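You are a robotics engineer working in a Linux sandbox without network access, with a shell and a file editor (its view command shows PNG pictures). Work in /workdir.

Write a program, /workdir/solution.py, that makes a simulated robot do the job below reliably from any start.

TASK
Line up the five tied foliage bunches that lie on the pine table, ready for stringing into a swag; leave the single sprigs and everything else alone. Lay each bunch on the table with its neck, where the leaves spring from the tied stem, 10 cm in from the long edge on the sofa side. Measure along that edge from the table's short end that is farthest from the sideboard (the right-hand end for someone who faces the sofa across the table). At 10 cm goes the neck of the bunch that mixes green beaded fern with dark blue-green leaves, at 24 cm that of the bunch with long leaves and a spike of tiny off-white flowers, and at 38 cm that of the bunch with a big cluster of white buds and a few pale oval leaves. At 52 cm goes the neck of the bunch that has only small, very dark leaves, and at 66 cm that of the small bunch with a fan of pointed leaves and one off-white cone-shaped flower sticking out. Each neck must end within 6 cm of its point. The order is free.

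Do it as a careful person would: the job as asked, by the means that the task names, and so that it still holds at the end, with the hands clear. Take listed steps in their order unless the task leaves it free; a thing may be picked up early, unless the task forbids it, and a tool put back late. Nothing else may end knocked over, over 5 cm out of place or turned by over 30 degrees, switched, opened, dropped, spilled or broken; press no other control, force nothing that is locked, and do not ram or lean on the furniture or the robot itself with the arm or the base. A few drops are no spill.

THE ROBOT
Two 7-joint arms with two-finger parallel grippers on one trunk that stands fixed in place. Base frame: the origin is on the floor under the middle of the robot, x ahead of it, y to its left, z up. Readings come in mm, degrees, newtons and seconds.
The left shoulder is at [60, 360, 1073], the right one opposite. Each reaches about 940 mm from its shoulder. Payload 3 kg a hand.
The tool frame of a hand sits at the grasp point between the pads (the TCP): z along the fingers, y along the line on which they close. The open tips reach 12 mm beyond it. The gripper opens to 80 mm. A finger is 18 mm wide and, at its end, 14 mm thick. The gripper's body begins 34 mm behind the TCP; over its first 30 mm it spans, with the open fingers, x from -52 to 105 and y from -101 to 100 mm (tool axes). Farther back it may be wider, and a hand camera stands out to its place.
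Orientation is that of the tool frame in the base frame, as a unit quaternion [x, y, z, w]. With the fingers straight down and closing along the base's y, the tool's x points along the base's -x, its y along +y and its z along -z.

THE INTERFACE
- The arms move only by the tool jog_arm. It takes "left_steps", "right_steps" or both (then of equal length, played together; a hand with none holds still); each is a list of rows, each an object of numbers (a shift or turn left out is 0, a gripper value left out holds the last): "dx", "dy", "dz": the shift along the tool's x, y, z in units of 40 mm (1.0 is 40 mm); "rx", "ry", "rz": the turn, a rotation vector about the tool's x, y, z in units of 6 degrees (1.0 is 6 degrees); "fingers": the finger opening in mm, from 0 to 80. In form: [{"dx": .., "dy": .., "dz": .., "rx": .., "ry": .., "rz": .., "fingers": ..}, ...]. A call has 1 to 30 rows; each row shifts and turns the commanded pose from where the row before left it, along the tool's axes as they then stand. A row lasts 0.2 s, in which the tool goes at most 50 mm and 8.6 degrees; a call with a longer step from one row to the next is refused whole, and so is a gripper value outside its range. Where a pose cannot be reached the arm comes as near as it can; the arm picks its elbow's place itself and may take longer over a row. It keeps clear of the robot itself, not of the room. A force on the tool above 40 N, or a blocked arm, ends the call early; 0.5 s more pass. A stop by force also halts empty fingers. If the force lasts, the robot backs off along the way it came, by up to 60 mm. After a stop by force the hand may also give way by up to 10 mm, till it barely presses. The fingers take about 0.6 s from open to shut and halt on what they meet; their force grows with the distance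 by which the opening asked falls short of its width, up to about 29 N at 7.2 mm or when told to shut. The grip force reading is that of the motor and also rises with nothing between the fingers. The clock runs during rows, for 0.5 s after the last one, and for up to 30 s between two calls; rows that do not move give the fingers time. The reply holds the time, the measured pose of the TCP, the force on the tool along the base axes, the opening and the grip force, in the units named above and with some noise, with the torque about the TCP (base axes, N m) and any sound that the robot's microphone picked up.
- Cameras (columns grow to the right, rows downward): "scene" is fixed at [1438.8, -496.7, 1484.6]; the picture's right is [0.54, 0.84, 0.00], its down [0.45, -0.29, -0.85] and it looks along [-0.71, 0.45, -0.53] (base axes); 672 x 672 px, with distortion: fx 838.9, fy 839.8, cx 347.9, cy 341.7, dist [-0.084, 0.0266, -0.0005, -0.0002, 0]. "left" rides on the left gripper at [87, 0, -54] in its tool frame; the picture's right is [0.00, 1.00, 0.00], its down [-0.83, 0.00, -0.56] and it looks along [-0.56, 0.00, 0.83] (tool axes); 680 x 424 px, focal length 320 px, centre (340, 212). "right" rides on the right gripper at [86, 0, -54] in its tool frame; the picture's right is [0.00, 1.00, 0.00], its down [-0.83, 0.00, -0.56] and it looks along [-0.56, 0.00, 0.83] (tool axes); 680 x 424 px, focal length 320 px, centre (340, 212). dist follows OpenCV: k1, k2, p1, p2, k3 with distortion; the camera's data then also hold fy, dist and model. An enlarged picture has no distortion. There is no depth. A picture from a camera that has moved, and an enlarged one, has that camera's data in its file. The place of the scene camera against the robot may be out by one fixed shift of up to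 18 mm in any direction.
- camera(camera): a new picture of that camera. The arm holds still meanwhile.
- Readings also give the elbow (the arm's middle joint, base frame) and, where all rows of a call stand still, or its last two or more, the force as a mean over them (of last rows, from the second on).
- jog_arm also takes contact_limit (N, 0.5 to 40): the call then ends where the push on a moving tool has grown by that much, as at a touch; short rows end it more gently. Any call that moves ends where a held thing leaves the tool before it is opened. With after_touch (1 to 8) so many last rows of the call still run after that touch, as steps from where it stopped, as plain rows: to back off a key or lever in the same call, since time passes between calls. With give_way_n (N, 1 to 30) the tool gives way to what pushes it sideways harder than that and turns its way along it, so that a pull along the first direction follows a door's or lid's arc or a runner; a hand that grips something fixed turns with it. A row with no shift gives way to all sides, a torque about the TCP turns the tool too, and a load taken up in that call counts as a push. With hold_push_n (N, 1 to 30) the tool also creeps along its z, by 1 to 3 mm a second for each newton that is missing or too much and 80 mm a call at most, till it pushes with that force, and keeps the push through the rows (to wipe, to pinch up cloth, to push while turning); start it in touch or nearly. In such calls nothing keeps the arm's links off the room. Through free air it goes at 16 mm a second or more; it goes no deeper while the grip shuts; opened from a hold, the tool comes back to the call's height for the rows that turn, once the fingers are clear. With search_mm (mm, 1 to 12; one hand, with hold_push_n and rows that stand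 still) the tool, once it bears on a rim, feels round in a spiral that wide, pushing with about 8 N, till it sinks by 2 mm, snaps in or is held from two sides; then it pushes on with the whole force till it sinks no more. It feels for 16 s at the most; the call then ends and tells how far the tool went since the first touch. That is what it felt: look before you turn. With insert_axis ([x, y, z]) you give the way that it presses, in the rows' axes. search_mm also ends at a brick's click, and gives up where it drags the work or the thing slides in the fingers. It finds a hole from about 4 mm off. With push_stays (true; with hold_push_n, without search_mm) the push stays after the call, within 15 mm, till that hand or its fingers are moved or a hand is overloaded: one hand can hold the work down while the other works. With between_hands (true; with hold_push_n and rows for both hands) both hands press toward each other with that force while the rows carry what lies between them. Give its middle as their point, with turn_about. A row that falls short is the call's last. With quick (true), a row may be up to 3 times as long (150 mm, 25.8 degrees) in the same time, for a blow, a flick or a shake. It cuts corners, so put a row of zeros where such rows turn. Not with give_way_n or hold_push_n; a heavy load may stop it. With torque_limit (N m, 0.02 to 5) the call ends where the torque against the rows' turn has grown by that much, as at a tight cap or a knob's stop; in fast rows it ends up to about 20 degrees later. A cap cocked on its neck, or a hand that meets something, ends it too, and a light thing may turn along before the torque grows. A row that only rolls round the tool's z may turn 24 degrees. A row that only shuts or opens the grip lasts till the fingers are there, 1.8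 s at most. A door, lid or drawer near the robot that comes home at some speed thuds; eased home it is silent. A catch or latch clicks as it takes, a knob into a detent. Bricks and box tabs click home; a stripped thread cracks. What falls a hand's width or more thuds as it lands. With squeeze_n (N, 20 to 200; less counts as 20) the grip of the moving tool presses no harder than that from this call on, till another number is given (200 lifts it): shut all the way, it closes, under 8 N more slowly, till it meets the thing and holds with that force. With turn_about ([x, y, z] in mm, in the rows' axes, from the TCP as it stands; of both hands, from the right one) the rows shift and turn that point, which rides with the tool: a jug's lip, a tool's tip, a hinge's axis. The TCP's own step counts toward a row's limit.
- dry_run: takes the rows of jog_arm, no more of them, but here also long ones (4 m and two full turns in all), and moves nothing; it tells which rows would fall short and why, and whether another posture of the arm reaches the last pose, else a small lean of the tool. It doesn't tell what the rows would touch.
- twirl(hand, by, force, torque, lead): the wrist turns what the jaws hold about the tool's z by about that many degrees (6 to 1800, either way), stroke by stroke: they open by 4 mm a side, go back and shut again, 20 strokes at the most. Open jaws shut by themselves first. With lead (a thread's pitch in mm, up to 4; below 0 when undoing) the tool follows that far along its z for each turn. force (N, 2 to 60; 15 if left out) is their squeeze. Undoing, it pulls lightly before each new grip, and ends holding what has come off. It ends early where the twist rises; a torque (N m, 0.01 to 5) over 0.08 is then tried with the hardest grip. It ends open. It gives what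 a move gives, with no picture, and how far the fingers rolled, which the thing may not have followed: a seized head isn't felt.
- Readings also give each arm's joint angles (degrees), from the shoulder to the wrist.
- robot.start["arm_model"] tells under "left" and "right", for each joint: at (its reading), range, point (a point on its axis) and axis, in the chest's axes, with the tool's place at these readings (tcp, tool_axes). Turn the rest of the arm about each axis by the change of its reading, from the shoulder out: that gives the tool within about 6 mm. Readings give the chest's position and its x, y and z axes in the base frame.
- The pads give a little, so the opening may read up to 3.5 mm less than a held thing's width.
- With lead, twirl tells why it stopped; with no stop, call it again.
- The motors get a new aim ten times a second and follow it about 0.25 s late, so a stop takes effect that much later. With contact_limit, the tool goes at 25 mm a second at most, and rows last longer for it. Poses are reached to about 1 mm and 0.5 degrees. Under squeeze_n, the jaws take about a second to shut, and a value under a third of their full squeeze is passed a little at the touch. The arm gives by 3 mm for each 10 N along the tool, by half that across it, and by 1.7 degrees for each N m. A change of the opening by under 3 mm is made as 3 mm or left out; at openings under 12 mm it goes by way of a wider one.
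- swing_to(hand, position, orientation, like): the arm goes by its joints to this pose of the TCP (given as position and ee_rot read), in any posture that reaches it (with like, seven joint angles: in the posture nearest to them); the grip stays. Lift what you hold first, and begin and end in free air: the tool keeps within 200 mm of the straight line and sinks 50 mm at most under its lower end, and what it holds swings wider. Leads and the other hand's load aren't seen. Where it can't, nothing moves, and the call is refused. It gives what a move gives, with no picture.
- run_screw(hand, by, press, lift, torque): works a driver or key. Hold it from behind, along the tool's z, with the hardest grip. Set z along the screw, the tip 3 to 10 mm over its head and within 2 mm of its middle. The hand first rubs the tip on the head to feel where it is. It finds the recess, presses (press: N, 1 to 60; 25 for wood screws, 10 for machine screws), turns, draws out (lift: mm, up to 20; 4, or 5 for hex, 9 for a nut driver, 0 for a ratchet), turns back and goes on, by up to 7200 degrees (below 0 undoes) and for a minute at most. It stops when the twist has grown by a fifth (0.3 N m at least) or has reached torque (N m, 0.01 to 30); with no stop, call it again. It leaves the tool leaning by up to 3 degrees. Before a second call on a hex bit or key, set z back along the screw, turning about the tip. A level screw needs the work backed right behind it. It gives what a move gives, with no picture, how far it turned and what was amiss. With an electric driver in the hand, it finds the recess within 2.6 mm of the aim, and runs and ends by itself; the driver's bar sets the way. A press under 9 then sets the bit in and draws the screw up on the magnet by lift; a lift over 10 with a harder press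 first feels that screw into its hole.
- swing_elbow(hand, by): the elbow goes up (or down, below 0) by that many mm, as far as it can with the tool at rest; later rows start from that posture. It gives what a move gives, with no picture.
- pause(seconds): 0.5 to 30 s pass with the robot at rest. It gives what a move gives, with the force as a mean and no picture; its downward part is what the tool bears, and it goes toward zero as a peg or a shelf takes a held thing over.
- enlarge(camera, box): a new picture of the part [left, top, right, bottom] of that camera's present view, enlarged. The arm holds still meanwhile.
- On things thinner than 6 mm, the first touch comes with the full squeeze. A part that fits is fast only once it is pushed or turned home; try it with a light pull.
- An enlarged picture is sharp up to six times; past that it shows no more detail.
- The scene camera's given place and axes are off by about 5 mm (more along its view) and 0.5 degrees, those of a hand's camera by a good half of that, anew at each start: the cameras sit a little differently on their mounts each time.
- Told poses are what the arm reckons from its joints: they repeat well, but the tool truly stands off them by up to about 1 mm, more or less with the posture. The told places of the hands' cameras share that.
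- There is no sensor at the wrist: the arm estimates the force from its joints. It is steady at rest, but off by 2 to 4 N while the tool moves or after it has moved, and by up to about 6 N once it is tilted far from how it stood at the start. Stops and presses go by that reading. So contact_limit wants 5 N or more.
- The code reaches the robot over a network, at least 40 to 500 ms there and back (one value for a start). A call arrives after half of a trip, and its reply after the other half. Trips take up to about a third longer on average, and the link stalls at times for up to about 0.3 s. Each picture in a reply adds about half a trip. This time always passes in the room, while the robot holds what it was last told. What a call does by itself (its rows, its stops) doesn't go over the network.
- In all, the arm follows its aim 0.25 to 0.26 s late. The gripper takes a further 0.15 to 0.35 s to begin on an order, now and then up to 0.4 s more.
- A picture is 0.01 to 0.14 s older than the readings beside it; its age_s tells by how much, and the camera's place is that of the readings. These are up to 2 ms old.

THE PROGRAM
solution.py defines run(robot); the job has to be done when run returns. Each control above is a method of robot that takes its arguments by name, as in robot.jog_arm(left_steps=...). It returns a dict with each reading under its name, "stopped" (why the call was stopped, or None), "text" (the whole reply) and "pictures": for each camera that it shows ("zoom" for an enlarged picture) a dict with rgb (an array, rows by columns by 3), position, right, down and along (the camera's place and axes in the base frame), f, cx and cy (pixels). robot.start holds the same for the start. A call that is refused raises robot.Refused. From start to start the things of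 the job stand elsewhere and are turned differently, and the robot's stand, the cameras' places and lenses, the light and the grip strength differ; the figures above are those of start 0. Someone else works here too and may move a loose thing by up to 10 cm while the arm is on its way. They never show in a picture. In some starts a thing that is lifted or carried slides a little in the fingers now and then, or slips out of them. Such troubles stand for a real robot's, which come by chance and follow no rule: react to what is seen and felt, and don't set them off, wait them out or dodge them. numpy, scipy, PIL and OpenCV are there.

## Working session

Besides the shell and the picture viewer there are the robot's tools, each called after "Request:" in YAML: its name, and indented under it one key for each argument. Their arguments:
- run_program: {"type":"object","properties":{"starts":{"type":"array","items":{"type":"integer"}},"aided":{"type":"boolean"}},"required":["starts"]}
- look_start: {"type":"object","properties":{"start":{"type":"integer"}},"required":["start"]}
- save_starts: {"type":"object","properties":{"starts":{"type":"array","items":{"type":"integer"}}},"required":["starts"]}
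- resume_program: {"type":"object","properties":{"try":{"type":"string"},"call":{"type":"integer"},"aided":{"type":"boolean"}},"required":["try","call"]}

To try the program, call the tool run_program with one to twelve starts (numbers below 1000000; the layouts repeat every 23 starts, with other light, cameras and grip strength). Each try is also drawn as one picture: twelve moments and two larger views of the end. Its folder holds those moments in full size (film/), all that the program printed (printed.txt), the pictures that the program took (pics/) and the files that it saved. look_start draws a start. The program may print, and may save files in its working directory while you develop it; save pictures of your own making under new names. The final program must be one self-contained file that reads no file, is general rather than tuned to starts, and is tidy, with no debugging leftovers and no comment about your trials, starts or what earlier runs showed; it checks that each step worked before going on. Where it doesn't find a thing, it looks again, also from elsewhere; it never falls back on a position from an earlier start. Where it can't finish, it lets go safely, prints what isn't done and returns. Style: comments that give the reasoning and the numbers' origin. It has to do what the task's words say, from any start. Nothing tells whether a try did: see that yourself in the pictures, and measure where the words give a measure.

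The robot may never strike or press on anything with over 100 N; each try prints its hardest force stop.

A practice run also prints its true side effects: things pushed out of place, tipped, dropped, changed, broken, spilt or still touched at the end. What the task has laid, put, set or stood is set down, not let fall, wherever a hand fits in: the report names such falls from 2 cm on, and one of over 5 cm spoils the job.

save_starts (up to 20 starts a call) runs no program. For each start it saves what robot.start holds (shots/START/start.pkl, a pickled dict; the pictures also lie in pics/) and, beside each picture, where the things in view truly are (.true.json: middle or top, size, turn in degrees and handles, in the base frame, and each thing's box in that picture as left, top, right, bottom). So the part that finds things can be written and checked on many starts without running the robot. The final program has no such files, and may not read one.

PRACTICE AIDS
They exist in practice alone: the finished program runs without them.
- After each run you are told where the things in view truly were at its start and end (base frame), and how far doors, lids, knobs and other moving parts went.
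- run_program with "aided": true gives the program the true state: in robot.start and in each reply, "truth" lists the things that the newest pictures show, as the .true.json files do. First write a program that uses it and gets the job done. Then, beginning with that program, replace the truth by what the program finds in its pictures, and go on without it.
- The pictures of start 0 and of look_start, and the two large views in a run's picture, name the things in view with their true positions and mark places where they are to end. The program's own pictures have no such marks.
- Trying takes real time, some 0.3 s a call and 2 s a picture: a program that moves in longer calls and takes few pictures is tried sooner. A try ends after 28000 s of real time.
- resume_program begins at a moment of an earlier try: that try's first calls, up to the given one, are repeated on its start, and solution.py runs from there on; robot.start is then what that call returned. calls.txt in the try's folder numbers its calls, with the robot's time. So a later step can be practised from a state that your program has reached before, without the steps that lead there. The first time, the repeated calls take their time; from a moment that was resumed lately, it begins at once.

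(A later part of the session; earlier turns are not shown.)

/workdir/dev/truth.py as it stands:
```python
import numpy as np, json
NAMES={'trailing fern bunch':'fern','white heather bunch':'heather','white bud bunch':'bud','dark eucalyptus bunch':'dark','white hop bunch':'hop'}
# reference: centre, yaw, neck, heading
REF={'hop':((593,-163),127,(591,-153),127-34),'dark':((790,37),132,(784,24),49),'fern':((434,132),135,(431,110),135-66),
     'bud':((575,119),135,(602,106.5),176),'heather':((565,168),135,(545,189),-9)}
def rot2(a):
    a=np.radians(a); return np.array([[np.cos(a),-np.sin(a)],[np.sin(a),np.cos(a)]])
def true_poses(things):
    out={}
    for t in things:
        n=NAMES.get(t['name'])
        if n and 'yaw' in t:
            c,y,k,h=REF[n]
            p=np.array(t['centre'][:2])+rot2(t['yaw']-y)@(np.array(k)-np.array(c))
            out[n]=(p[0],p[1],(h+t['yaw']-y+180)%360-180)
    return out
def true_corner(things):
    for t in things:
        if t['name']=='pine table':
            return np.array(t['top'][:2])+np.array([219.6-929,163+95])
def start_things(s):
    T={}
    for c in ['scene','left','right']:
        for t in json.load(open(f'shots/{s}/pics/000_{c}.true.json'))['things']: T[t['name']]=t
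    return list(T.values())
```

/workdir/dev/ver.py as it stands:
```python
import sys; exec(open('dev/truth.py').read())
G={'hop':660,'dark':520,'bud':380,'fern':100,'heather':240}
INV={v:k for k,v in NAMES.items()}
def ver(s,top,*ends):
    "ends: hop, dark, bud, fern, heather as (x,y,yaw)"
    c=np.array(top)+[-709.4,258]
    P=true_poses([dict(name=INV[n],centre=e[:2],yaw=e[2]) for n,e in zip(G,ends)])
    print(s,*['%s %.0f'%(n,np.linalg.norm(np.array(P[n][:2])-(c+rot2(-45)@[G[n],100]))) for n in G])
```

Request:
run_program:
  starts: [4002,4004,4006,4020,4021,4024]

```text
start 4002: the program ran to its end; ended at 303 s after 200 calls; force stops 1, the hardest at 40 N; side effects: none; picture: runs/054_start4002/film.png
truly, at the start (base frame, mm): white hop bunch middle [593.0, -163.0, 725.0], turned 127.0 degrees; pine table top [929.0, -95.0, 720.0], turned 135.0 degrees; dark eucalyptus bunch middle [856.0, 147.0, 734.0], turned 65.0 degrees; white bud bunch middle [575.0, 119.0, 729.0], turned 135.0 degrees; trailing fern bunch middle [434.0, 132.0, 724.0], turned 135.0 degrees; white heather bunch middle [565.0, 168.0, 727.0], turned 135.0 degrees; willow leaf spray of the white hop bunch middle [610.0, -106.0, 730.0], turned to 0.1 degrees (shut 0.0, open 30.0); main spray of the white hop bunch middle [614.0, -112.0, 724.0], turned to 0.4 degrees (shut 0.0, open 30.0); dark eucalyptus spray of the trailing fern bunch middle [439.0, 208.0, 732.0], turned to 1.3 degrees (shut 0.0, open 30.0); bead fern spray of the trailing fern bunch middle [474.0, 200.0, 728.0], turned to -0.4 degrees (shut 0.0, open 30.0); main spray of the trailing fern bunch middle [493.0, 211.0, 724.0], turned to 1.3 degrees (shut 0.0, open 30.0); white hop spray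 of the white hop bunch middle [555.0, -81.0, 732.0], turned to -1.1 degrees (shut 0.0, open 30.0); sage leaf spray of the white bud bunch middle [539.0, 151.0, 736.0], turned to 0.4 degrees (shut 0.0, open 30.0); main spray of the white bud bunch middle [483.0, 135.0, 731.0], turned to 3.7 degrees (shut 0.0, open 30.0); white bud spray of the white bud bunch middle [528.0, 103.0, 738.0], turned to -4.8 degrees (shut 0.0, open 30.0); leaf rosette of the white heather bunch middle [578.0, 160.0, 730.0], turned to -0.8 degrees (shut 0.0, open 30.0)
truly, at the end (base frame, mm): white hop bunch middle [756.0, -249.0, 725.0], turned 80.0 degrees; pine table top [929.0, -95.0, 720.0], turned 135.0 degrees; dark eucalyptus bunch middle [671.0, -130.0, 734.0], turned 114.0 degrees; white bud bunch middle [592.0, -26.0, 727.0], turned 9.0 degrees; trailing fern bunch middle [369.0, 174.0, 724.0], turned 129.0 degrees; white heather bunch middle [494.0, 60.0, 727.0], turned -170.0 degrees; white bud spray of the white bud bunch middle [607.0, 20.0, 740.0], turned to -4.6 degrees (shut 0.0, open 30.0); sage leaf spray of the white bud bunch middle [639.0, -17.0, 733.0], turned to -0.6 degrees (shut 0.0, open 30.0); main spray of the white bud bunch middle [659.0, 38.0, 731.0], turned to 1.5 degrees (shut 0.0, open 30.0); short piece of twine middle [548.0, -40.0, 721.0]; leaf rosette of the white heather bunch middle [508.0, 66.0, 730.0], turned to -1.2 degrees (shut 0.0, open 30.0); main spray of the white heather bunch middle [578.0, 108.0, 729.0], turned to -0.3 degrees (shut 0.0, open 30.0); willow leaf spray of the white heather bunch middle [543.0, 129.0, 728.0], turned to -0.2 degrees (shut 0.0, open 30.0); dark eucalyptus spray of the dark eucalyptus bunch middle [713.0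, -113.0, 736.0], turned to -2.0 degrees (shut 0.0, open 30.0); main spray of the dark eucalyptus bunch middle [742.0, -98.0, 729.0], turned to -0.0 degrees (shut 0.0, open 30.0); twine offcut middle [816.0, -31.0, 721.0]
truly, parts that move: willow leaf spray of the white hop bunch turns from 0 (shut) to 30 (open) degrees: 0.1 at the start, -2.1 to 0.6 on the way, 0.4 at the end; main spray of the white hop bunch turns from 0 (shut) to 30 (open) degrees: 0.4 at the start, -1.2 to 0.8 on the way, 0.7 at the end; dark eucalyptus spray of the trailing fern bunch turns from 0 (shut) to 30 (open) degrees: 1.3 at the start, -4.9 to 4.8 on the way, 1.3 at the end; bead fern spray of the trailing fern bunch turns from 0 (shut) to 30 (open) degrees: -0.4 at the start, -2.8 to 4.1 on the way, -0.4 at the end; main spray of the trailing fern bunch turns from 0 (shut) to 30 (open) degrees: 1.3 at the start, -1 to 8.3 on the way, 1.3 at the end; white hop spray of the white hop bunch turns from 0 (shut) to 30 (open) degrees: -1.1 at the start, -2.3 to -0.9 on the way, -0.9 at the end; sage leaf spray of the white bud bunch turns from 0 (shut) to 30 (open) degrees: 0.4 at the start, -1 to 1 on the way, -0.6 at the end; main spray of the white bud bunch turns from 0 (shut) to 30 (open) degrees: 3.7 at the start, -1 to 3.7 on the way, 1.5 at the end
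Carry: cone flower bunch, right arm
Carry: dark leaf bunch, left arm
Sweep: white bud bunch, left arm
Carry: white bud bunch, left arm
Carry: fern bunch, left arm
Carry: flower spike bunch, left arm
Done: the neck of the fern bunch is 7 mm from its point
Done: the neck of the flower spike bunch is 2 mm from its point
Done: the neck of the white bud bunch is 4 mm from its point
Done: the neck of the dark leaf bunch is 4 mm from its point
Done: the neck of the cone flower bunch is 10 mm from its point

start 4004: the program ran to its end; ended at 261 s after 176 calls; force stops 0; side effects: none; picture: runs/054_start4004/film.png
truly, at the start (base frame, mm): white hop bunch middle [533.0, -194.0, 725.0], turned 135.0 degrees; pine table top [894.0, -130.0, 720.0], turned 135.0 degrees; dark eucalyptus bunch middle [790.0, 37.0, 734.0], turned 132.0 degrees; white bud bunch middle [539.0, 84.0, 729.0], turned 136.0 degrees; trailing fern bunch middle [362.0, 197.0, 725.0], turned 139.0 degrees; white heather bunch middle [530.0, 133.0, 727.0], turned 135.0 degrees; white hop spray of the white hop bunch middle [484.0, -118.0, 732.0], turned to -1.0 degrees (shut 0.0, open 30.0); willow leaf spray of the white hop bunch middle [542.0, -136.0, 730.0], turned to -0.0 degrees (shut 0.0, open 30.0); main spray of the white hop bunch middle [547.0, -140.0, 724.0], turned to 0.4 degrees (shut 0.0, open 30.0); leaf rosette of the white heather bunch middle [543.0, 124.0, 730.0], turned to -0.8 degrees (shut 0.0, open 30.0); sage leaf spray of the white bud bunch middle [504.0, 116.0, 736.0], turned to -0.3 degrees (shut 0.0, open 30.0); willow leaf spray of the white heather bunch middle [614.0, 131.0, 728.0], turned to -0.2 degrees (shut 0.0, open 30.0); main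 spray of the trailing fern bunch middle [416.0, 279.0, 724.0], turned to 0.9 degrees (shut 0.0, open 30.0); bead fern spray of the trailing fern bunch middle [397.0, 267.0, 728.0], turned to -0.5 degrees (shut 0.0, open 30.0); short piece of twine middle [512.0, -73.0, 721.0]; main spray of the white heather bunch middle [617.0, 91.0, 729.0], turned to -0.3 degrees (shut 0.0, open 30.0)
truly, at the end (base frame, mm): white hop bunch middle [714.0, -283.0, 725.0], turned 80.0 degrees; pine table top [894.0, -130.0, 720.0], turned 135.0 degrees; dark eucalyptus bunch middle [628.0, -161.0, 734.0], turned 124.0 degrees; white bud bunch middle [549.0, -62.0, 727.0], turned 8.0 degrees; trailing fern bunch middle [333.0, 143.0, 724.0], turned 119.0 degrees; white heather bunch middle [453.0, 27.0, 727.0], turned -170.0 degrees; white bud spray of the white bud bunch middle [565.0, -17.0, 740.0], turned to -4.7 degrees (shut 0.0, open 30.0); sage leaf spray of the white bud bunch middle [596.0, -54.0, 733.0], turned to -0.6 degrees (shut 0.0, open 30.0); main spray of the white bud bunch middle [618.0, 1.0, 731.0], turned to 1.5 degrees (shut 0.0, open 30.0); short piece of twine middle [510.0, -75.0, 721.0]; leaf rosette of the white heather bunch middle [467.0, 33.0, 730.0], turned to -1.2 degrees (shut 0.0, open 30.0); main spray of the white heather bunch middle [537.0, 74.0, 729.0], turned to -0.3 degrees (shut 0.0, open 30.0); willow leaf spray of the white heather bunch middle [503.0, 95.0, 728.0], turned to -0.2 degrees (shut 0.0, open 30.0); dark eucalyptus spray of the dark eucalyptus bunch middle [666.0, -137.0, 736.0], turned to -2.0 degrees (shut 0.0, open 30.0); main spray of the dark eucalyptus bunch middle [692.0, -116.0, 729.0], turned to -0.0 degrees (shut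 0.0, open 30.0); twine offcut middle [781.0, -67.0, 721.0]
truly, parts that move: white hop spray of the white hop bunch turns from 0 (shut) to 30 (open) degrees: -1 at the start, -2.3 to -1 on the way, -1.1 at the end; willow leaf spray of the white hop bunch turns from 0 (shut) to 30 (open) degrees: -0 at the start, -2.1 to -0 on the way, -0.2 at the end; main spray of the white hop bunch turns from 0 (shut) to 30 (open) degrees: 0.4 at the start, -1.2 to 0.4 on the way, 0.2 at the end; leaf rosette of the white heather bunch turns from 0 (shut) to 30 (open) degrees: -0.8 at the start, -1.6 to -0.8 on the way, -1.2 at the end; sage leaf spray of the white bud bunch turns from 0 (shut) to 30 (open) degrees: -0.3 at the start, -0.7 to 0.1 on the way, -0.6 at the end; willow leaf spray of the white heather bunch turns from 0 (shut) to 30 (open) degrees: -0.2 at the start, -5.7 to -0.2 on the way, -0.2 at the end; main spray of the trailing fern bunch turns from 0 (shut) to 30 (open) degrees: 0.9 at the start, -1 to 1.3 on the way, 1.3 at the end; bead fern spray of the trailing fern bunch turns from 0 (shut) to 30 (open) degrees: -0.5 at the start, -3 to -0.3 on the way, -0.3 at the end
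Carry: cone flower bunch, right arm
Carry: fern bunch, right arm
Carry: dark leaf bunch, right arm
Sweep: white bud bunch, right arm
Carry: white bud bunch, right arm
Carry: flower spike bunch, right arm
Done: the neck of the fern bunch is 5 mm from its point
Done: the neck of the flower spike bunch is 2 mm from its point
Done: the neck of the white bud bunch is 5 mm from its point
Done: the neck of the dark leaf bunch is 5 mm from its point
Done: the neck of the cone flower bunch is 8 mm from its point

start 4006: the program ran to its end; ended at 256 s after 178 calls; force stops 0; side effects: none; picture: runs/054_start4006/film.png
truly, at the start (base frame, mm): white hop bunch middle [661.0, -196.0, 725.0], turned 158.0 degrees; pine table top [964.0, -130.0, 720.0], turned 135.0 degrees; dark eucalyptus bunch middle [799.0, -7.0, 734.0], turned 135.0 degrees; white bud bunch middle [610.0, 84.0, 729.0], turned 135.0 degrees; trailing fern bunch middle [469.0, 97.0, 724.0], turned 135.0 degrees; white heather bunch middle [601.0, 133.0, 727.0], turned 135.0 degrees; main spray of the trailing fern bunch middle [528.0, 175.0, 724.0], turned to 1.3 degrees (shut 0.0, open 30.0); bead fern spray of the trailing fern bunch middle [509.0, 165.0, 728.0], turned to -0.4 degrees (shut 0.0, open 30.0); sage leaf spray of the white bud bunch middle [574.0, 116.0, 736.0], turned to 0.4 degrees (shut 0.0, open 30.0); leaf rosette of the white heather bunch middle [614.0, 124.0, 730.0], turned to -0.8 degrees (shut 0.0, open 30.0); dark eucalyptus spray of the trailing fern bunch middle [474.0, 173.0, 732.0], turned to 1.3 degrees (shut 0.0, open 30.0); willow leaf spray of the white heather bunch middle [685.0, 131.0, 728.0], turned to -0.2 degrees (shut 0.0, open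 30.0); main spray of the white bud bunch middle [518.0, 100.0, 731.0], turned to 3.7 degrees (shut 0.0, open 30.0); white bud spray of the white bud bunch middle [563.0, 67.0, 738.0], turned to -4.8 degrees (shut 0.0, open 30.0); main spray of the white heather bunch middle [687.0, 91.0, 729.0], turned to -0.3 degrees (shut 0.0, open 30.0); white hop spray of the white hop bunch middle [586.0, -145.0, 732.0], turned to -1.1 degrees (shut 0.0, open 30.0)
truly, at the end (base frame, mm): white hop bunch middle [789.0, -284.0, 725.0], turned 83.0 degrees; pine table top [964.0, -130.0, 720.0], turned 135.0 degrees; dark eucalyptus bunch middle [704.0, -164.0, 734.0], turned 124.0 degrees; white bud bunch middle [625.0, -60.0, 727.0], turned 8.0 degrees; trailing fern bunch middle [404.0, 142.0, 724.0], turned 129.0 degrees; white heather bunch middle [527.0, 26.0, 727.0], turned -170.0 degrees; white bud spray of the white bud bunch middle [641.0, -14.0, 740.0], turned to -4.8 degrees (shut 0.0, open 30.0); sage leaf spray of the white bud bunch middle [672.0, -52.0, 733.0], turned to -0.6 degrees (shut 0.0, open 30.0); main spray of the white bud bunch middle [693.0, 4.0, 731.0], turned to 1.4 degrees (shut 0.0, open 30.0); short piece of twine middle [583.0, -77.0, 721.0]; leaf rosette of the white heather bunch middle [542.0, 32.0, 730.0], turned to -1.2 degrees (shut 0.0, open 30.0); main spray of the white heather bunch middle [611.0, 73.0, 729.0], turned to -0.3 degrees (shut 0.0, open 30.0); willow leaf spray of the white heather bunch middle [577.0, 95.0, 728.0], turned to -0.2 degrees (shut 0.0, open 30.0); dark eucalyptus spray of the dark eucalyptus bunch middle [742.0, -139.0, 736.0], turned to -2.0 degrees (shut 0.0, open 30.0); main spray of the dark eucalyptus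 bunch middle [767.0, -119.0, 729.0], turned to -0.0 degrees (shut 0.0, open 30.0); twine offcut middle [851.0, -67.0, 721.0]
truly, parts that move: main spray of the trailing fern bunch turns from 0 (shut) to 30 (open) degrees: 1.3 at the start, -4.1 to 7.7 on the way, 1.2 at the end; bead fern spray of the trailing fern bunch turns from 0 (shut) to 30 (open) degrees: -0.4 at the start, -2.8 to 3.8 on the way, -0.4 at the end; sage leaf spray of the white bud bunch turns from 0 (shut) to 30 (open) degrees: 0.4 at the start, -0.7 to 1.1 on the way, -0.6 at the end; leaf rosette of the white heather bunch turns from 0 (shut) to 30 (open) degrees: -0.8 at the start, -2.2 to -0.8 on the way, -1.2 at the end; dark eucalyptus spray of the trailing fern bunch turns from 0 (shut) to 30 (open) degrees: 1.3 at the start, -0.9 to 4.7 on the way, 1.2 at the end; willow leaf spray of the white heather bunch turns from 0 (shut) to 30 (open) degrees: -0.2 at the start, -5.7 to 0.4 on the way, -0.2 at the end; main spray of the white bud bunch turns from 0 (shut) to 30 (open) degrees: 3.7 at the start, -0.9 to 3.7 on the way, 1.4 at the end; white bud spray of the white bud bunch turns from 0 (shut) to 30 (open) degrees: -4.8 at the start, -4.8 to -3.6 on the way, -4.8 at the end
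Carry: cone flower bunch, right arm
Carry: dark leaf bunch, right arm
Sweep: white bud bunch, right arm
Carry: white bud bunch, right arm
Carry: fern bunch, right arm
Carry: flower spike bunch, right arm
Done: the neck of the fern bunch is 5 mm from its point
Done: the neck of the flower spike bunch is 2 mm from its point
Done: the neck of the white bud bunch is 4 mm from its point
Done: the neck of the dark leaf bunch is 2 mm from its point
Done: the neck of the cone flower bunch is 10 mm from its point

start 4020: the program ran to its end; ended at 421 s after 274 calls; force stops 0; side effects: none; picture: runs/054_start4020/film.png
truly, at the start (base frame, mm): white hop bunch middle [604.0, -194.0, 725.0], turned 135.0 degrees; pine table top [964.0, -130.0, 720.0], turned 135.0 degrees; dark eucalyptus bunch middle [831.0, 71.0, 734.0], turned 74.0 degrees; white bud bunch middle [610.0, 84.0, 729.0], turned 136.0 degrees; trailing fern bunch middle [463.0, 129.0, 724.0], turned 131.0 degrees; white heather bunch middle [601.0, 133.0, 727.0], turned 135.0 degrees; main spray of the trailing fern bunch middle [527.0, 204.0, 724.0], turned to 1.2 degrees (shut 0.0, open 30.0); bead fern spray of the trailing fern bunch middle [508.0, 195.0, 728.0], turned to -0.4 degrees (shut 0.0, open 30.0); dark eucalyptus spray of the trailing fern bunch middle [473.0, 205.0, 732.0], turned to 1.2 degrees (shut 0.0, open 30.0); sage leaf spray of the white bud bunch middle [574.0, 116.0, 736.0], turned to -0.3 degrees (shut 0.0, open 30.0); leaf rosette of the white heather bunch middle [614.0, 124.0, 730.0], turned to -0.8 degrees (shut 0.0, open 30.0); main spray of the white bud bunch middle [518.0, 99.0, 729.0], turned to 1.7 degrees (shut 0.0, open 30.0);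 white hop spray of the white hop bunch middle [555.0, -118.0, 732.0], turned to -1.0 degrees (shut 0.0, open 30.0); white bud spray of the white bud bunch middle [564.0, 67.0, 739.0], turned to -4.7 degrees (shut 0.0, open 30.0); willow leaf spray of the white hop bunch middle [613.0, -136.0, 730.0], turned to -0.0 degrees (shut 0.0, open 30.0); willow leaf spray of the white heather bunch middle [685.0, 131.0, 728.0], turned to -0.2 degrees (shut 0.0, open 30.0)
truly, at the end (base frame, mm): white hop bunch middle [786.0, -280.0, 725.0], turned 80.0 degrees; pine table top [964.0, -130.0, 720.0], turned 135.0 degrees; dark eucalyptus bunch middle [699.0, -160.0, 734.0], turned 125.0 degrees; white bud bunch middle [620.0, -58.0, 727.0], turned 9.0 degrees; trailing fern bunch middle [407.0, 143.0, 724.0], turned 110.0 degrees; white heather bunch middle [523.0, 30.0, 727.0], turned -169.0 degrees; white bud spray of the white bud bunch middle [635.0, -12.0, 740.0], turned to -4.5 degrees (shut 0.0, open 30.0); sage leaf spray of the white bud bunch middle [667.0, -49.0, 733.0], turned to -0.7 degrees (shut 0.0, open 30.0); main spray of the white bud bunch middle [688.0, 6.0, 731.0], turned to 1.5 degrees (shut 0.0, open 30.0); short piece of twine middle [581.0, -73.0, 721.0]; leaf rosette of the white heather bunch middle [537.0, 36.0, 730.0], turned to -1.2 degrees (shut 0.0, open 30.0); main spray of the white heather bunch middle [607.0, 78.0, 729.0], turned to -0.3 degrees (shut 0.0, open 30.0); willow leaf spray of the white heather bunch middle [572.0, 99.0, 728.0], turned to -0.2 degrees (shut 0.0, open 30.0); dark eucalyptus spray of the dark eucalyptus bunch middle [738.0, -135.0, 736.0], turned to -2.0 degrees (shut 0.0, open 30.0); main spray of the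 dark eucalyptus bunch middle [763.0, -115.0, 729.0], turned to -0.0 degrees (shut 0.0, open 30.0); twine offcut middle [851.0, -67.0, 721.0]
truly, parts that move: main spray of the trailing fern bunch turns from 0 (shut) to 30 (open) degrees: 1.2 at the start, -0.9 to 2.6 on the way, 1.5 at the end; bead fern spray of the trailing fern bunch turns from 0 (shut) to 30 (open) degrees: -0.4 at the start, -2.7 to 0.3 on the way, -0.3 at the end; dark eucalyptus spray of the trailing fern bunch turns from 0 (shut) to 30 (open) degrees: 1.2 at the start, -5.4 to 1.6 on the way, 1.4 at the end; sage leaf spray of the white bud bunch turns from 0 (shut) to 30 (open) degrees: -0.3 at the start, -0.8 to 0.1 on the way, -0.7 at the end; leaf rosette of the white heather bunch turns from 0 (shut) to 30 (open) degrees: -0.8 at the start, -1.7 to -0.8 on the way, -1.2 at the end; main spray of the white bud bunch turns from 0 (shut) to 30 (open) degrees: 1.7 at the start, -1 to 1.7 on the way, 1.5 at the end; white hop spray of the white hop bunch turns from 0 (shut) to 30 (open) degrees: -1 at the start, -2.3 to -0.4 on the way, -0.8 at the end; white bud spray of the white bud bunch turns from 0 (shut) to 30 (open) degrees: -4.7 at the start, -4.7 to -4 on the way, -4.5 at the end
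Carry: cone flower bunch, right arm
Sweep: white bud bunch, right arm
Carry: white bud bunch, right arm
Carry: fern bunch, right arm
  That did not work: stopped in row 3 (right hand): the held thing left the tool; the commanded pose is now the measured one
Carry: flower spike bunch, right arm
  That did not work: stopped in row 6 (right hand): the held thing left the tool; the commanded pose is now the measured one
Carry: fern bunch, right arm
Carry: flower spike bunch, right arm
Carry: dark leaf bunch, left arm
Carry: dark leaf bunch, right arm
Done: the neck of the fern bunch is 5 mm from its point
Done: the neck of the flower spike bunch is 5 mm from its point
Done: the neck of the white bud bunch is 2 mm from its point
Done: the neck of the dark leaf bunch is 2 mm from its point
Done: the neck of the cone flower bunch is 4 mm from its point

start 4021: the program ran to its end; ended at 438 s after 257 calls; force stops 0; side effects: none; picture: runs/054_start4021/film.png
truly, at the start (base frame, mm): white hop bunch middle [579.0, -198.0, 725.0], turned 96.0 degrees; pine table top [929.0, -165.0, 720.0], turned 135.0 degrees; dark eucalyptus bunch middle [851.0, 5.0, 734.0], turned -179.0 degrees; white bud bunch middle [575.0, 49.0, 729.0], turned 135.0 degrees; trailing fern bunch middle [434.0, 62.0, 724.0], turned 135.0 degrees; white heather bunch middle [565.0, 97.0, 727.0], turned 135.0 degrees; main spray of the trailing fern bunch middle [493.0, 140.0, 724.0], turned to 1.3 degrees (shut 0.0, open 30.0); bead fern spray of the trailing fern bunch middle [474.0, 130.0, 728.0], turned to -0.4 degrees (shut 0.0, open 30.0); dark eucalyptus spray of the trailing fern bunch middle [439.0, 137.0, 732.0], turned to 1.3 degrees (shut 0.0, open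 30.0); sage leaf spray of the white bud bunch middle [539.0, 80.0, 736.0], turned to 0.4 degrees (shut 0.0, open 30.0); leaf rosette of the white heather bunch middle [578.0, 89.0, 730.0], turned to -0.8 degrees (shut 0.0, open 30.0); main spray of the white bud bunch middle [483.0, 65.0, 731.0], turned to 3.7 degrees (shut 0.0, open 30.0); white bud spray of the white bud bunch middle [528.0, 32.0, 738.0], turned to -4.8 degrees (shut 0.0, open 30.0); willow leaf spray of the white heather bunch middle [650.0, 96.0, 728.0], turned to -0.2 degrees (shut 0.0, open 30.0); main spray of the white heather bunch middle [652.0, 56.0, 729.0], turned to -0.3 degrees (shut 0.0, open 30.0); willow leaf spray of the white hop bunch middle [622.0, -158.0, 730.0], turned to 0.2 degrees (shut 0.0, open 30.0)
truly, at the end (base frame, mm): white hop bunch middle [756.0, -317.0, 725.0], turned 82.0 degrees; pine table top [929.0, -165.0, 720.0], turned 135.0 degrees; dark eucalyptus bunch middle [669.0, -195.0, 734.0], turned 125.0 degrees; white bud bunch middle [589.0, -96.0, 727.0], turned 8.0 degrees; trailing fern bunch middle [367.0, 109.0, 724.0], turned 130.0 degrees; white heather bunch middle [493.0, -5.0, 727.0], turned -168.0 degrees; white bud spray of the white bud bunch middle [605.0, -50.0, 740.0], turned to -4.6 degrees (shut 0.0, open 30.0); sage leaf spray of the white bud bunch middle [636.0, -88.0, 733.0], turned to -0.6 degrees (shut 0.0, open 30.0); main spray of the white bud bunch middle [657.0, -32.0, 731.0], turned to 1.5 degrees (shut 0.0, open 30.0); short piece of twine middle [547.0, -108.0, 721.0]; leaf rosette of the white heather bunch middle [507.0, 1.0, 730.0], turned to -1.2 degrees (shut 0.0, open 30.0); main spray of the white heather bunch middle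 [575.0, 44.0, 729.0], turned to -0.3 degrees (shut 0.0, open 30.0); dark eucalyptus spray of the dark eucalyptus bunch middle [707.0, -170.0, 736.0], turned to -2.0 degrees (shut 0.0, open 30.0); willow leaf spray of the white heather bunch middle [540.0, 64.0, 728.0], turned to -0.2 degrees (shut 0.0, open 30.0); main spray of the dark eucalyptus bunch middle [732.0, -150.0, 729.0], turned to -0.0 degrees (shut 0.0, open 30.0); twine offcut middle [816.0, -102.0, 721.0]
truly, parts that move: main spray of the trailing fern bunch turns from 0 (shut) to 30 (open) degrees: 1.3 at the start, -1 to 1.4 on the way, 1.4 at the end; bead fern spray of the trailing fern bunch turns from 0 (shut) to 30 (open) degrees: -0.4 at the start, -2.7 to -0.3 on the way, -0.3 at the end; dark eucalyptus spray of the trailing fern bunch turns from 0 (shut) to 30 (open) degrees: 1.3 at the start, -5.4 to 1.3 on the way, 1.3 at the end; sage leaf spray of the white bud bunch turns from 0 (shut) to 30 (open) degrees: 0.4 at the start, -0.8 to 1 on the way, -0.6 at the end; leaf rosette of the white heather bunch turns from 0 (shut) to 30 (open) degrees: -0.8 at the start, -2.3 to -0.8 on the way, -1.2 at the end; main spray of the white bud bunch turns from 0 (shut) to 30 (open) degrees: 3.7 at the start, -1 to 3.7 on the way, 1.5 at the end; white bud spray of the white bud bunch turns from 0 (shut) to 30 (open) degrees: -4.8 at the start, -4.8 to -4 on the way, -4.6 at the end; willow leaf spray of the white heather bunch turns from 0 (shut) to 30 (open) degrees: -0.2 at the start, -5.6 to -0.2 on the way, -0.2 at the end
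Carry: cone flower bunch, right arm
Sweep: white bud bunch, right arm
Carry: white bud bunch, right arm
Carry: fern bunch, right arm
Carry: flower spike bunch, right arm
  That did not work: stopped in row 7 (right hand): the held thing left the tool; the commanded pose is now the measured one
Carry: flower spike bunch, right arm
Drag: dark leaf bunch, left arm
Carry: dark leaf bunch, right arm
  That did not work: stopped in row 6 (right hand): the held thing left the tool; the commanded pose is now the measured one
Carry: dark leaf bunch, right arm
Done: the neck of the fern bunch is 8 mm from its point
Done: the neck of the flower spike bunch is 3 mm from its point
Done: the neck of the white bud bunch is 2 mm from its point
Done: the neck of the dark leaf bunch is 2 mm from its point
Done: the neck of the cone flower bunch is 5 mm from its point

start 4024: the program ran to its end; ended at 322 s after 212 calls; force stops 0; side effects: none; picture: runs/054_start4024/film.png
truly, at the start (base frame, mm): white hop bunch middle [569.0, -159.0, 725.0], turned 135.0 degrees; pine table top [929.0, -95.0, 720.0], turned 135.0 degrees; dark eucalyptus bunch middle [855.0, 105.0, 734.0], turned 128.0 degrees; white bud bunch middle [575.0, 119.0, 729.0], turned 135.0 degrees; trailing fern bunch middle [434.0, 132.0, 724.0], turned 135.0 degrees; white heather bunch middle [565.0, 168.0, 727.0], turned 135.0 degrees; dark eucalyptus spray of the trailing fern bunch middle [439.0, 208.0, 732.0], turned to 1.3 degrees (shut 0.0, open 30.0); bead fern spray of the trailing fern bunch middle [474.0, 200.0, 728.0], turned to -0.4 degrees (shut 0.0, open 30.0); main spray of the trailing fern bunch middle [493.0, 211.0, 724.0], turned to 1.3 degrees (shut 0.0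, open 30.0); white hop spray of the white hop bunch middle [520.0, -83.0, 732.0], turned to -1.0 degrees (shut 0.0, open 30.0); sage leaf spray of the white bud bunch middle [539.0, 151.0, 736.0], turned to 0.4 degrees (shut 0.0, open 30.0); willow leaf spray of the white hop bunch middle [577.0, -100.0, 730.0], turned to -0.0 degrees (shut 0.0, open 30.0); main spray of the white bud bunch middle [483.0, 135.0, 731.0], turned to 3.7 degrees (shut 0.0, open 30.0); main spray of the white hop bunch middle [583.0, -105.0, 724.0], turned to 0.4 degrees (shut 0.0, open 30.0); leaf rosette of the white heather bunch middle [578.0, 160.0, 730.0], turned to -0.8 degrees (shut 0.0, open 30.0); white bud spray of the white bud bunch middle [528.0, 103.0, 738.0], turned to -4.8 degrees (shut 0.0, open 30.0)
truly, at the end (base frame, mm): white hop bunch middle [757.0, -247.0, 725.0], turned 82.0 degrees; pine table top [929.0, -95.0, 720.0], turned 135.0 degrees; dark eucalyptus bunch middle [674.0, -128.0, 734.0], turned 116.0 degrees; white bud bunch middle [593.0, -25.0, 727.0], turned 9.0 degrees; trailing fern bunch middle [370.0, 176.0, 724.0], turned 129.0 degrees; white heather bunch middle [495.0, 62.0, 727.0], turned -169.0 degrees; white bud spray of the white bud bunch middle [608.0, 21.0, 740.0], turned to -4.8 degrees (shut 0.0, open 30.0); sage leaf spray of the white bud bunch middle [640.0, -15.0, 733.0], turned to -0.6 degrees (shut 0.0, open 30.0); main spray of the white bud bunch middle [660.0, 40.0, 731.0], turned to 1.3 degrees (shut 0.0, open 30.0); short piece of twine middle [548.0, -41.0, 721.0]; leaf rosette of the white heather bunch middle [509.0, 68.0, 730.0], turned to -1.2 degrees (shut 0.0, open 30.0); main spray of the white heather bunch middle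 [578.0, 110.0, 729.0], turned to -0.3 degrees (shut 0.0, open 30.0); willow leaf spray of the white heather bunch middle [544.0, 130.0, 728.0], turned to -0.2 degrees (shut 0.0, open 30.0); dark eucalyptus spray of the dark eucalyptus bunch middle [716.0, -110.0, 736.0], turned to -2.0 degrees (shut 0.0, open 30.0); main spray of the dark eucalyptus bunch middle [744.0, -93.0, 729.0], turned to -0.0 degrees (shut 0.0, open 30.0); twine offcut middle [816.0, -31.0, 721.0]
truly, parts that move: dark eucalyptus spray of the trailing fern bunch turns from 0 (shut) to 30 (open) degrees: 1.3 at the start, -5.4 to 1.6 on the way, 1.3 at the end; bead fern spray of the trailing fern bunch turns from 0 (shut) to 30 (open) degrees: -0.4 at the start, -2.7 to 0.1 on the way, -0.3 at the end; main spray of the trailing fern bunch turns from 0 (shut) to 30 (open) degrees: 1.3 at the start, -7.6 to 2.1 on the way, 1.4 at the end; white hop spray of the white hop bunch turns from 0 (shut) to 30 (open) degrees: -1 at the start, -2.3 to -1 on the way, -1 at the end; sage leaf spray of the white bud bunch turns from 0 (shut) to 30 (open) degrees: 0.4 at the start, -0.7 to 1.1 on the way, -0.6 at the end; willow leaf spray of the white hop bunch turns from 0 (shut) to 30 (open) degrees: -0 at the start, -2.1 to 0.1 on the way, 0.1 at the end; main spray of the white bud bunch turns from 0 (shut) to 30 (open) degrees: 3.7 at the start, -0.9 to 3.7 on the way, 1.3 at the end; main spray of the white hop bunch turns from 0 (shut) to 30 (open) degrees: 0.4 at the start, -1.2 to 0.4 on the way, 0.4 at the end
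Carry: cone flower bunch, right arm
Sweep: white bud bunch, right arm
Carry: white bud bunch, right arm
Carry: fern bunch, right arm
Carry: flower spike bunch, right arm
Drag: dark leaf bunch, left arm
Carry: dark leaf bunch, left arm
Done: the neck of the fern bunch is 7 mm from its point
Done: the neck of the flower spike bunch is 2 mm from its point
Done: the neck of the white bud bunch is 6 mm from its point
Done: the neck of the dark leaf bunch is 7 mm from its point
Done: the neck of the cone flower bunch is 11 mm from its point
```

```bash
cd /workdir; python3 - <<'EOF'
import numpy as np
exec(open('/workdir/dev/ver.py').read())
ver(4002,(929,-95),(756,-249,80),(671,-130,114),(592,-26,9),(369,174,129),(494,60,-170))
ver(4004,(894,-130),(714,-283,80),(628,-161,124),(549,-62,8),(333,143,119),(453,27,-170))
ver(4006,(964,-130),(789,-284,83),(704,-164,124),(625,-60,8),(404,142,129),(527,26,-170))
ver(4020,(964,-130),(786,-280,80),(699,-160,125),(620,-58,9),(407,143,110),(523,30,-169))
ver(4021,(929,-165),(756,-317,82),(669,-195,125),(589,-96,8),(367,109,130),(493,-5,-168))
ver(4024,(929,-95),(757,-247,82),(674,-128,116),(593,-25,9),(370,176,129),(495,62,-169))
def T(p): 
    r=[l.split() for l in open(p)]; t=np.array([0]+[float(x[1]) for x in r]); return np.diff(t),[x[3] for x in r]
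for s in ('054_start4002',):
    a,ka=T(f'runs/{s}/calls.txt'); print(s); out=''
    for i,(d,k) in enumerate(zip(a,ka)):
        if k=='enlarge':
            if len(out)>12: print('  ',out)
            out=''
        else:
            if not out: out='%d: '%(i+1)
            out+=('C ' if k=='camera' else '%.1f '%d)
EOF
```

```text
4002 hop 9 dark 7 bud 9 fern 11 heather 10
4004 hop 7 dark 5 bud 6 fern 6 heather 6
4006 hop 8 dark 8 bud 6 fern 8 heather 8
4020 hop 4 dark 4 bud 3 fern 4 heather 4
4021 hop 7 dark 5 bud 6 fern 6 heather 6
4024 hop 8 dark 8 bud 9 fern 9 heather 9
054_start4002
   1: 2.6 1.5 C 2.0 C 2.1 2.1 
   13: 3.8 4.1 1.5 3.1 1.5 2.5 1.2 5.5 4.1 0.8 C 1.0 0.9 2.4 
   32: 4.0 2.0 1.1 C 1.4 0.8 4.3 2.1 0.7 1.0 1.3 C 1.8 C 2.1 2.7 1.4 1.0 0.9 1.2 1.1 2.3 
   59: 4.3 3.5 3.1 2.7 1.3 5.5 5.5 0.7 C 1.0 1.0 3.1 
   76: 3.7 3.3 1.5 1.3 C 1.5 0.8 4.3 2.5 0.7 1.2 1.1 C 1.8 C 3.1 2.7 1.6 1.1 0.8 1.1 1.2 1.9 
   104: 4.3 5.6 2.2 1.1 2.6 2.8 0.9 1.2 0.9 5.6 2.2 
   120: 4.0 2.0 1.2 C 1.3 0.8 4.3 2.2 0.7 1.2 1.1 C 1.6 C 4.7 2.7 1.4 1.1 0.8 1.1 1.0 5.6 0.7 
   148: 3.7 5.2 1.2 C 1.5 0.7 4.4 2.2 0.7 1.2 1.1 C 1.8 1.1 2.8 1.6 1.1 0.8 1.1 1.0 5.1 
   174: 4.0 1.9 1.2 C 1.5 0.8 4.3 2.3 0.7 1.2 1.1 C 1.8 C 1.9 2.7 1.4 1.2 0.9 1.2 0.9 2.1 
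```

View /workdir/runs/054_start4002/film.png

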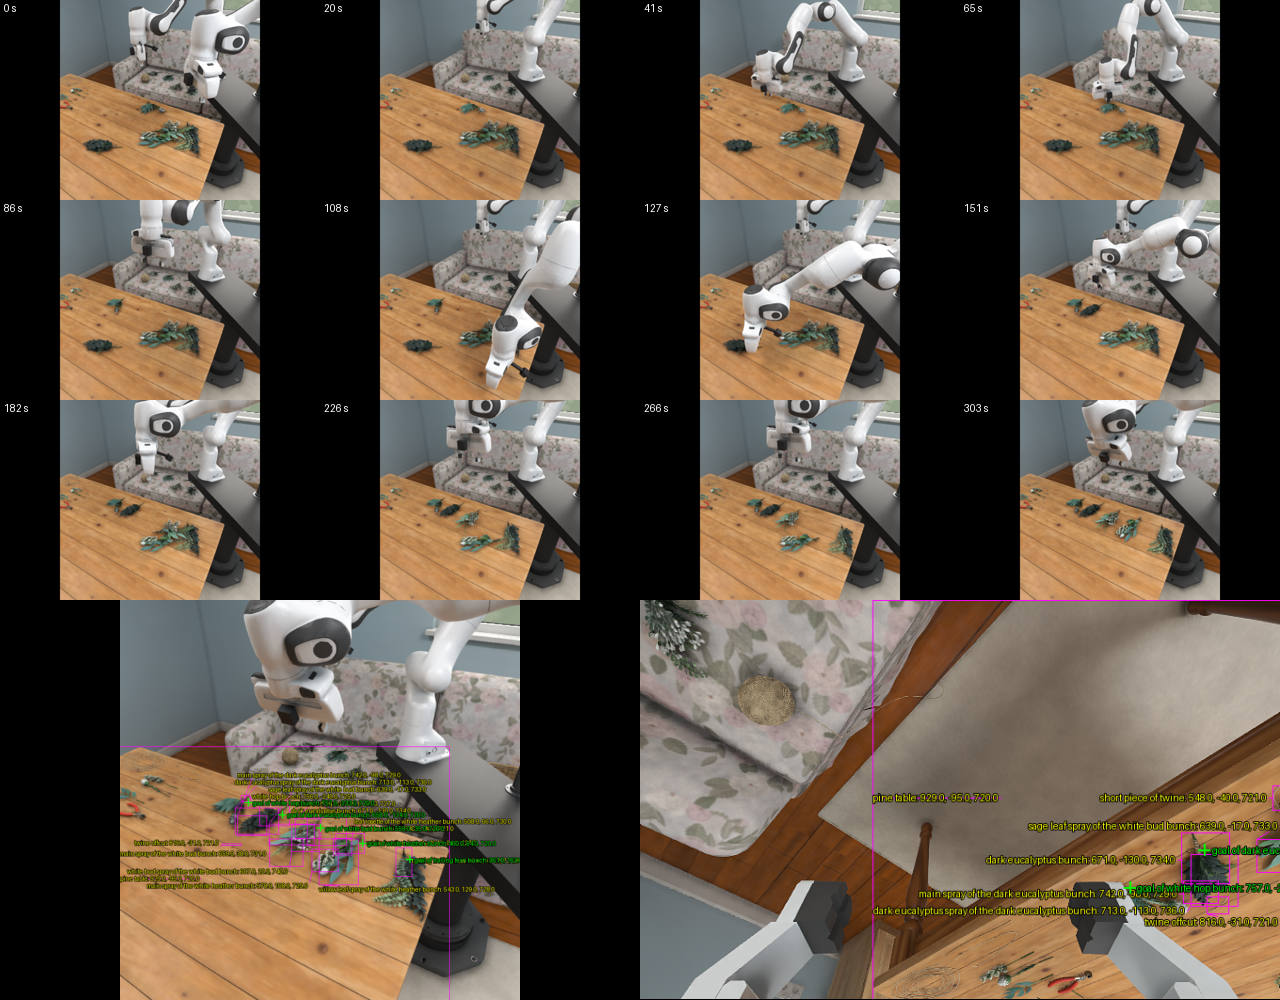

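```bash
cd /workdir && cat > solution.py <<'EOF'
def run(robot):
    print('\n'.join(l for l in robot.start['text'].split('\n') if ('position' in l or 'stop' in l or '_force' in l) and 'chest' not in l))
EOF
```

```text
(no output)
```

Request:
resume_program:
  try: "054_start4002"
  call: 84
  aided: true

```text
start 4002: the program ran to its end; ended at 135 s after 0 calls; force stops 1, the hardest at 40 N; side effects: none; picture: runs/055_start4002/film.png
truly, at the start (base frame, mm): white hop bunch middle [593.0, -163.0, 725.0], turned 127.0 degrees; pine table top [929.0, -95.0, 720.0], turned 135.0 degrees; dark eucalyptus bunch middle [856.0, 147.0, 734.0], turned 65.0 degrees; white bud bunch middle [575.0, 119.0, 729.0], turned 135.0 degrees; trailing fern bunch middle [434.0, 132.0, 724.0], turned 135.0 degrees; white heather bunch middle [565.0, 168.0, 727.0], turned 135.0 degrees; willow leaf spray of the white hop bunch middle [610.0, -106.0, 730.0], turned to 0.1 degrees (shut 0.0, open 30.0); main spray of the white hop bunch middle [614.0, -112.0, 724.0], turned to 0.4 degrees (shut 0.0, open 30.0); dark eucalyptus spray of the trailing fern bunch middle [439.0, 208.0, 732.0], turned to 1.3 degrees (shut 0.0, open 30.0); bead fern spray of the trailing fern bunch middle [474.0, 200.0, 728.0], turned to -0.4 degrees (shut 0.0, open 30.0); main spray of the trailing fern bunch middle [493.0, 211.0, 724.0], turned to 1.3 degrees (shut 0.0, open 30.0); white hop spray of the white hop bunch middle [555.0, -81.0, 732.0], turned to -1.1 degrees (shut 0.0, open 30.0); sage leaf spray of the white bud bunch middle [539.0, 151.0, 736.0], turned to 0.4 degrees (shut 0.0, open 30.0); main spray of the white bud bunch middle [483.0, 135.0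, 731.0], turned to 3.7 degrees (shut 0.0, open 30.0); white bud spray of the white bud bunch middle [528.0, 103.0, 738.0], turned to -4.8 degrees (shut 0.0, open 30.0); leaf rosette of the white heather bunch middle [578.0, 160.0, 730.0], turned to -0.8 degrees (shut 0.0, open 30.0)
truly, at the end (base frame, mm): white hop bunch middle [756.0, -249.0, 725.0], turned 80.0 degrees; pine table top [929.0, -95.0, 720.0], turned 135.0 degrees; dark eucalyptus bunch middle [856.0, 147.0, 734.0], turned 65.0 degrees; white bud bunch middle [575.0, 119.0, 729.0], turned 135.0 degrees; trailing fern bunch middle [434.0, 132.0, 724.0], turned 135.0 degrees; white heather bunch middle [565.0, 168.0, 727.0], turned 135.0 degrees; dark eucalyptus spray of the dark eucalyptus bunch middle [897.0, 126.0, 736.0], turned to -2.0 degrees (shut 0.0, open 30.0); main spray of the dark eucalyptus bunch middle [927.0, 114.0, 729.0], turned to 0.0 degrees (shut 0.0, open 30.0); main spray of the white heather bunch middle [652.0, 126.0, 729.0], turned to -0.3 degrees (shut 0.0, open 30.0); willow leaf spray of the white heather bunch middle [650.0, 166.0, 728.0], turned to -0.2 degrees (shut 0.0, open 30.0); twine offcut middle [816.0, -31.0, 721.0]; leaf rosette of the white heather bunch middle [578.0, 160.0, 730.0], turned to -0.8 degrees (shut 0.0, open 30.0); sage leaf spray of the white bud bunch middle [539.0, 151.0, 736.0], turned to 0.4 degrees (shut 0.0, open 30.0); white bud spray of the white bud bunch middle [528.0, 103.0, 738.0], turned to -4.8 degrees (shut 0.0, open 30.0); white hop spray of the white hop bunch middle [791.0, -166.0, 732.0], turned to -0.9 degrees (shut 0.0, open 30.0); main spray of the trailing fern bunch middle [493.0, 211.0, 724.0], turned to 1.3 degrees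 (shut 0.0, open 30.0)
truly, parts that move: willow leaf spray of the white hop bunch turns from 0 (shut) to 30 (open) degrees: 0.1 at the start, -2.1 to 0.6 on the way, 0.4 at the end; main spray of the white hop bunch turns from 0 (shut) to 30 (open) degrees: 0.4 at the start, -1.2 to 0.8 on the way, 0.7 at the end; dark eucalyptus spray of the trailing fern bunch turns from 0 (shut) to 30 (open) degrees: 1.3 at the start, 1.3 to 1.3 on the way, 1.3 at the end; bead fern spray of the trailing fern bunch turns from 0 (shut) to 30 (open) degrees: -0.4 at the start, -0.4 to -0.4 on the way, -0.4 at the end; main spray of the trailing fern bunch turns from 0 (shut) to 30 (open) degrees: 1.3 at the start, 1.3 to 1.3 on the way, 1.3 at the end; white hop spray of the white hop bunch turns from 0 (shut) to 30 (open) degrees: -1.1 at the start, -2.3 to -0.9 on the way, -0.9 at the end; sage leaf spray of the white bud bunch turns from 0 (shut) to 30 (open) degrees: 0.4 at the start, 0.4 to 0.4 on the way, 0.4 at the end; main spray of the white bud bunch turns from 0 (shut) to 30 (open) degrees: 3.7 at the start, 3.7 to 3.7 on the way, 3.7 at the end
left_position: [812.6, 154.0, 734.0]
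left_force: [-1.5, -0.5, -0.7]
left_finger_force: 0.0
right_position: [379.7, -559.7, 1049.6]
right_force: [-1.8, -3.3, 0.0]
right_finger_force: 0.1
stops so far: 1, the hardest at 40 N
stopped in row 9 (left hand): the force on the tool changed by as much as was asked; the commanded pose now lies on the row's line, as far along as the tool got
```

Request:
resume_program:
  try: "054_start4002"
  call: 39
  aided: true

```text
start 4002: the program ran to its end; ended at 62 s after 0 calls; force stops 1, the hardest at 40 N; side effects: none; picture: runs/056_start4002/film.png
truly, at the start (base frame, mm): white hop bunch middle [593.0, -163.0, 725.0], turned 127.0 degrees; pine table top [929.0, -95.0, 720.0], turned 135.0 degrees; dark eucalyptus bunch middle [856.0, 147.0, 734.0], turned 65.0 degrees; white bud bunch middle [575.0, 119.0, 729.0], turned 135.0 degrees; trailing fern bunch middle [434.0, 132.0, 724.0], turned 135.0 degrees; white heather bunch middle [565.0, 168.0, 727.0], turned 135.0 degrees; willow leaf spray of the white hop bunch middle [610.0, -106.0, 730.0], turned to 0.1 degrees (shut 0.0, open 30.0); main spray of the white hop bunch middle [614.0, -112.0, 724.0], turned to 0.4 degrees (shut 0.0, open 30.0); dark eucalyptus spray of the trailing fern bunch middle [439.0, 208.0, 732.0], turned to 1.3 degrees (shut 0.0, open 30.0); bead fern spray of the trailing fern bunch middle [474.0, 200.0, 728.0], turned to -0.4 degrees (shut 0.0, open 30.0); main spray of the trailing fern bunch middle [493.0, 211.0, 724.0], turned to 1.3 degrees (shut 0.0, open 30.0); white hop spray of the white hop bunch middle [555.0, -81.0, 732.0], turned to -1.1 degrees (shut 0.0, open 30.0); sage leaf spray of the white bud bunch middle [539.0, 151.0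, 736.0], turned to 0.4 degrees (shut 0.0, open 30.0); main spray of the white bud bunch middle [483.0, 135.0, 731.0], turned to 3.7 degrees (shut 0.0, open 30.0); white bud spray of the white bud bunch middle [528.0, 103.0, 738.0], turned to -4.8 degrees (shut 0.0, open 30.0); leaf rosette of the white heather bunch middle [578.0, 160.0, 730.0], turned to -0.8 degrees (shut 0.0, open 30.0)
truly, at the end (base frame, mm): white hop bunch middle [593.0, -163.0, 725.0], turned 127.0 degrees; pine table top [929.0, -95.0, 720.0], turned 135.0 degrees; dark eucalyptus bunch middle [856.0, 147.0, 734.0], turned 65.0 degrees; white bud bunch middle [575.0, 119.0, 729.0], turned 135.0 degrees; trailing fern bunch middle [434.0, 132.0, 724.0], turned 135.0 degrees; white heather bunch middle [565.0, 168.0, 727.0], turned 135.0 degrees; main spray of the white hop bunch middle [614.0, -112.0, 724.0], turned to 0.4 degrees (shut 0.0, open 30.0); willow leaf spray of the white hop bunch middle [610.0, -106.0, 730.0], turned to 0.1 degrees (shut 0.0, open 30.0); white hop spray of the white hop bunch middle [555.0, -81.0, 732.0], turned to -1.1 degrees (shut 0.0, open 30.0); short piece of twine middle [547.0, -37.0, 721.0]; twine offcut middle [816.0, -31.0, 721.0]; white bud spray of the white bud bunch middle [528.0, 103.0, 738.0], turned to -4.8 degrees (shut 0.0, open 30.0); main spray of the white heather bunch middle [652.0, 126.0, 729.0], turned to -0.3 degrees (shut 0.0, open 30.0); main spray of the white bud bunch middle [483.0, 135.0, 731.0], turned to 3.7 degrees (shut 0.0, open 30.0); sage leaf spray of the white bud bunch middle [539.0, 151.0, 736.0], turned to 0.4 degrees (shut 0.0, open 30.0); leaf rosette of the white heather bunch middle [578.0, 160.0, 730.0],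 turned to -0.8 degrees (shut 0.0, open 30.0)
truly, parts that move: willow leaf spray of the white hop bunch turns from 0 (shut) to 30 (open) degrees: 0.1 at the start, 0.1 to 0.1 on the way, 0.1 at the end; main spray of the white hop bunch turns from 0 (shut) to 30 (open) degrees: 0.4 at the start, 0.4 to 0.4 on the way, 0.4 at the end; dark eucalyptus spray of the trailing fern bunch turns from 0 (shut) to 30 (open) degrees: 1.3 at the start, 1.3 to 1.3 on the way, 1.3 at the end; bead fern spray of the trailing fern bunch turns from 0 (shut) to 30 (open) degrees: -0.4 at the start, -0.4 to -0.4 on the way, -0.4 at the end; main spray of the trailing fern bunch turns from 0 (shut) to 30 (open) degrees: 1.3 at the start, 1.3 to 1.3 on the way, 1.3 at the end; white hop spray of the white hop bunch turns from 0 (shut) to 30 (open) degrees: -1.1 at the start, -1.1 to -1.1 on the way, -1.1 at the end; sage leaf spray of the white bud bunch turns from 0 (shut) to 30 (open) degrees: 0.4 at the start, 0.4 to 0.4 on the way, 0.4 at the end; main spray of the white bud bunch turns from 0 (shut) to 30 (open) degrees: 3.7 at the start, 3.7 to 3.7 on the way, 3.7 at the end
left_position: [379.7, 560.2, 1050.2]
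left_force: [-0.1, 0.8, 0.0]
left_finger_force: 0.0
right_position: [592.8, -182.9, 731.5]
right_force: [-1.4, -2.6, -0.1]
right_finger_force: 0.1
stops so far: 1, the hardest at 40 N
stopped in row 7 (right hand): the force on the tool changed by as much as was asked; the commanded pose now lies on the row's line, as far along as the tool got
```

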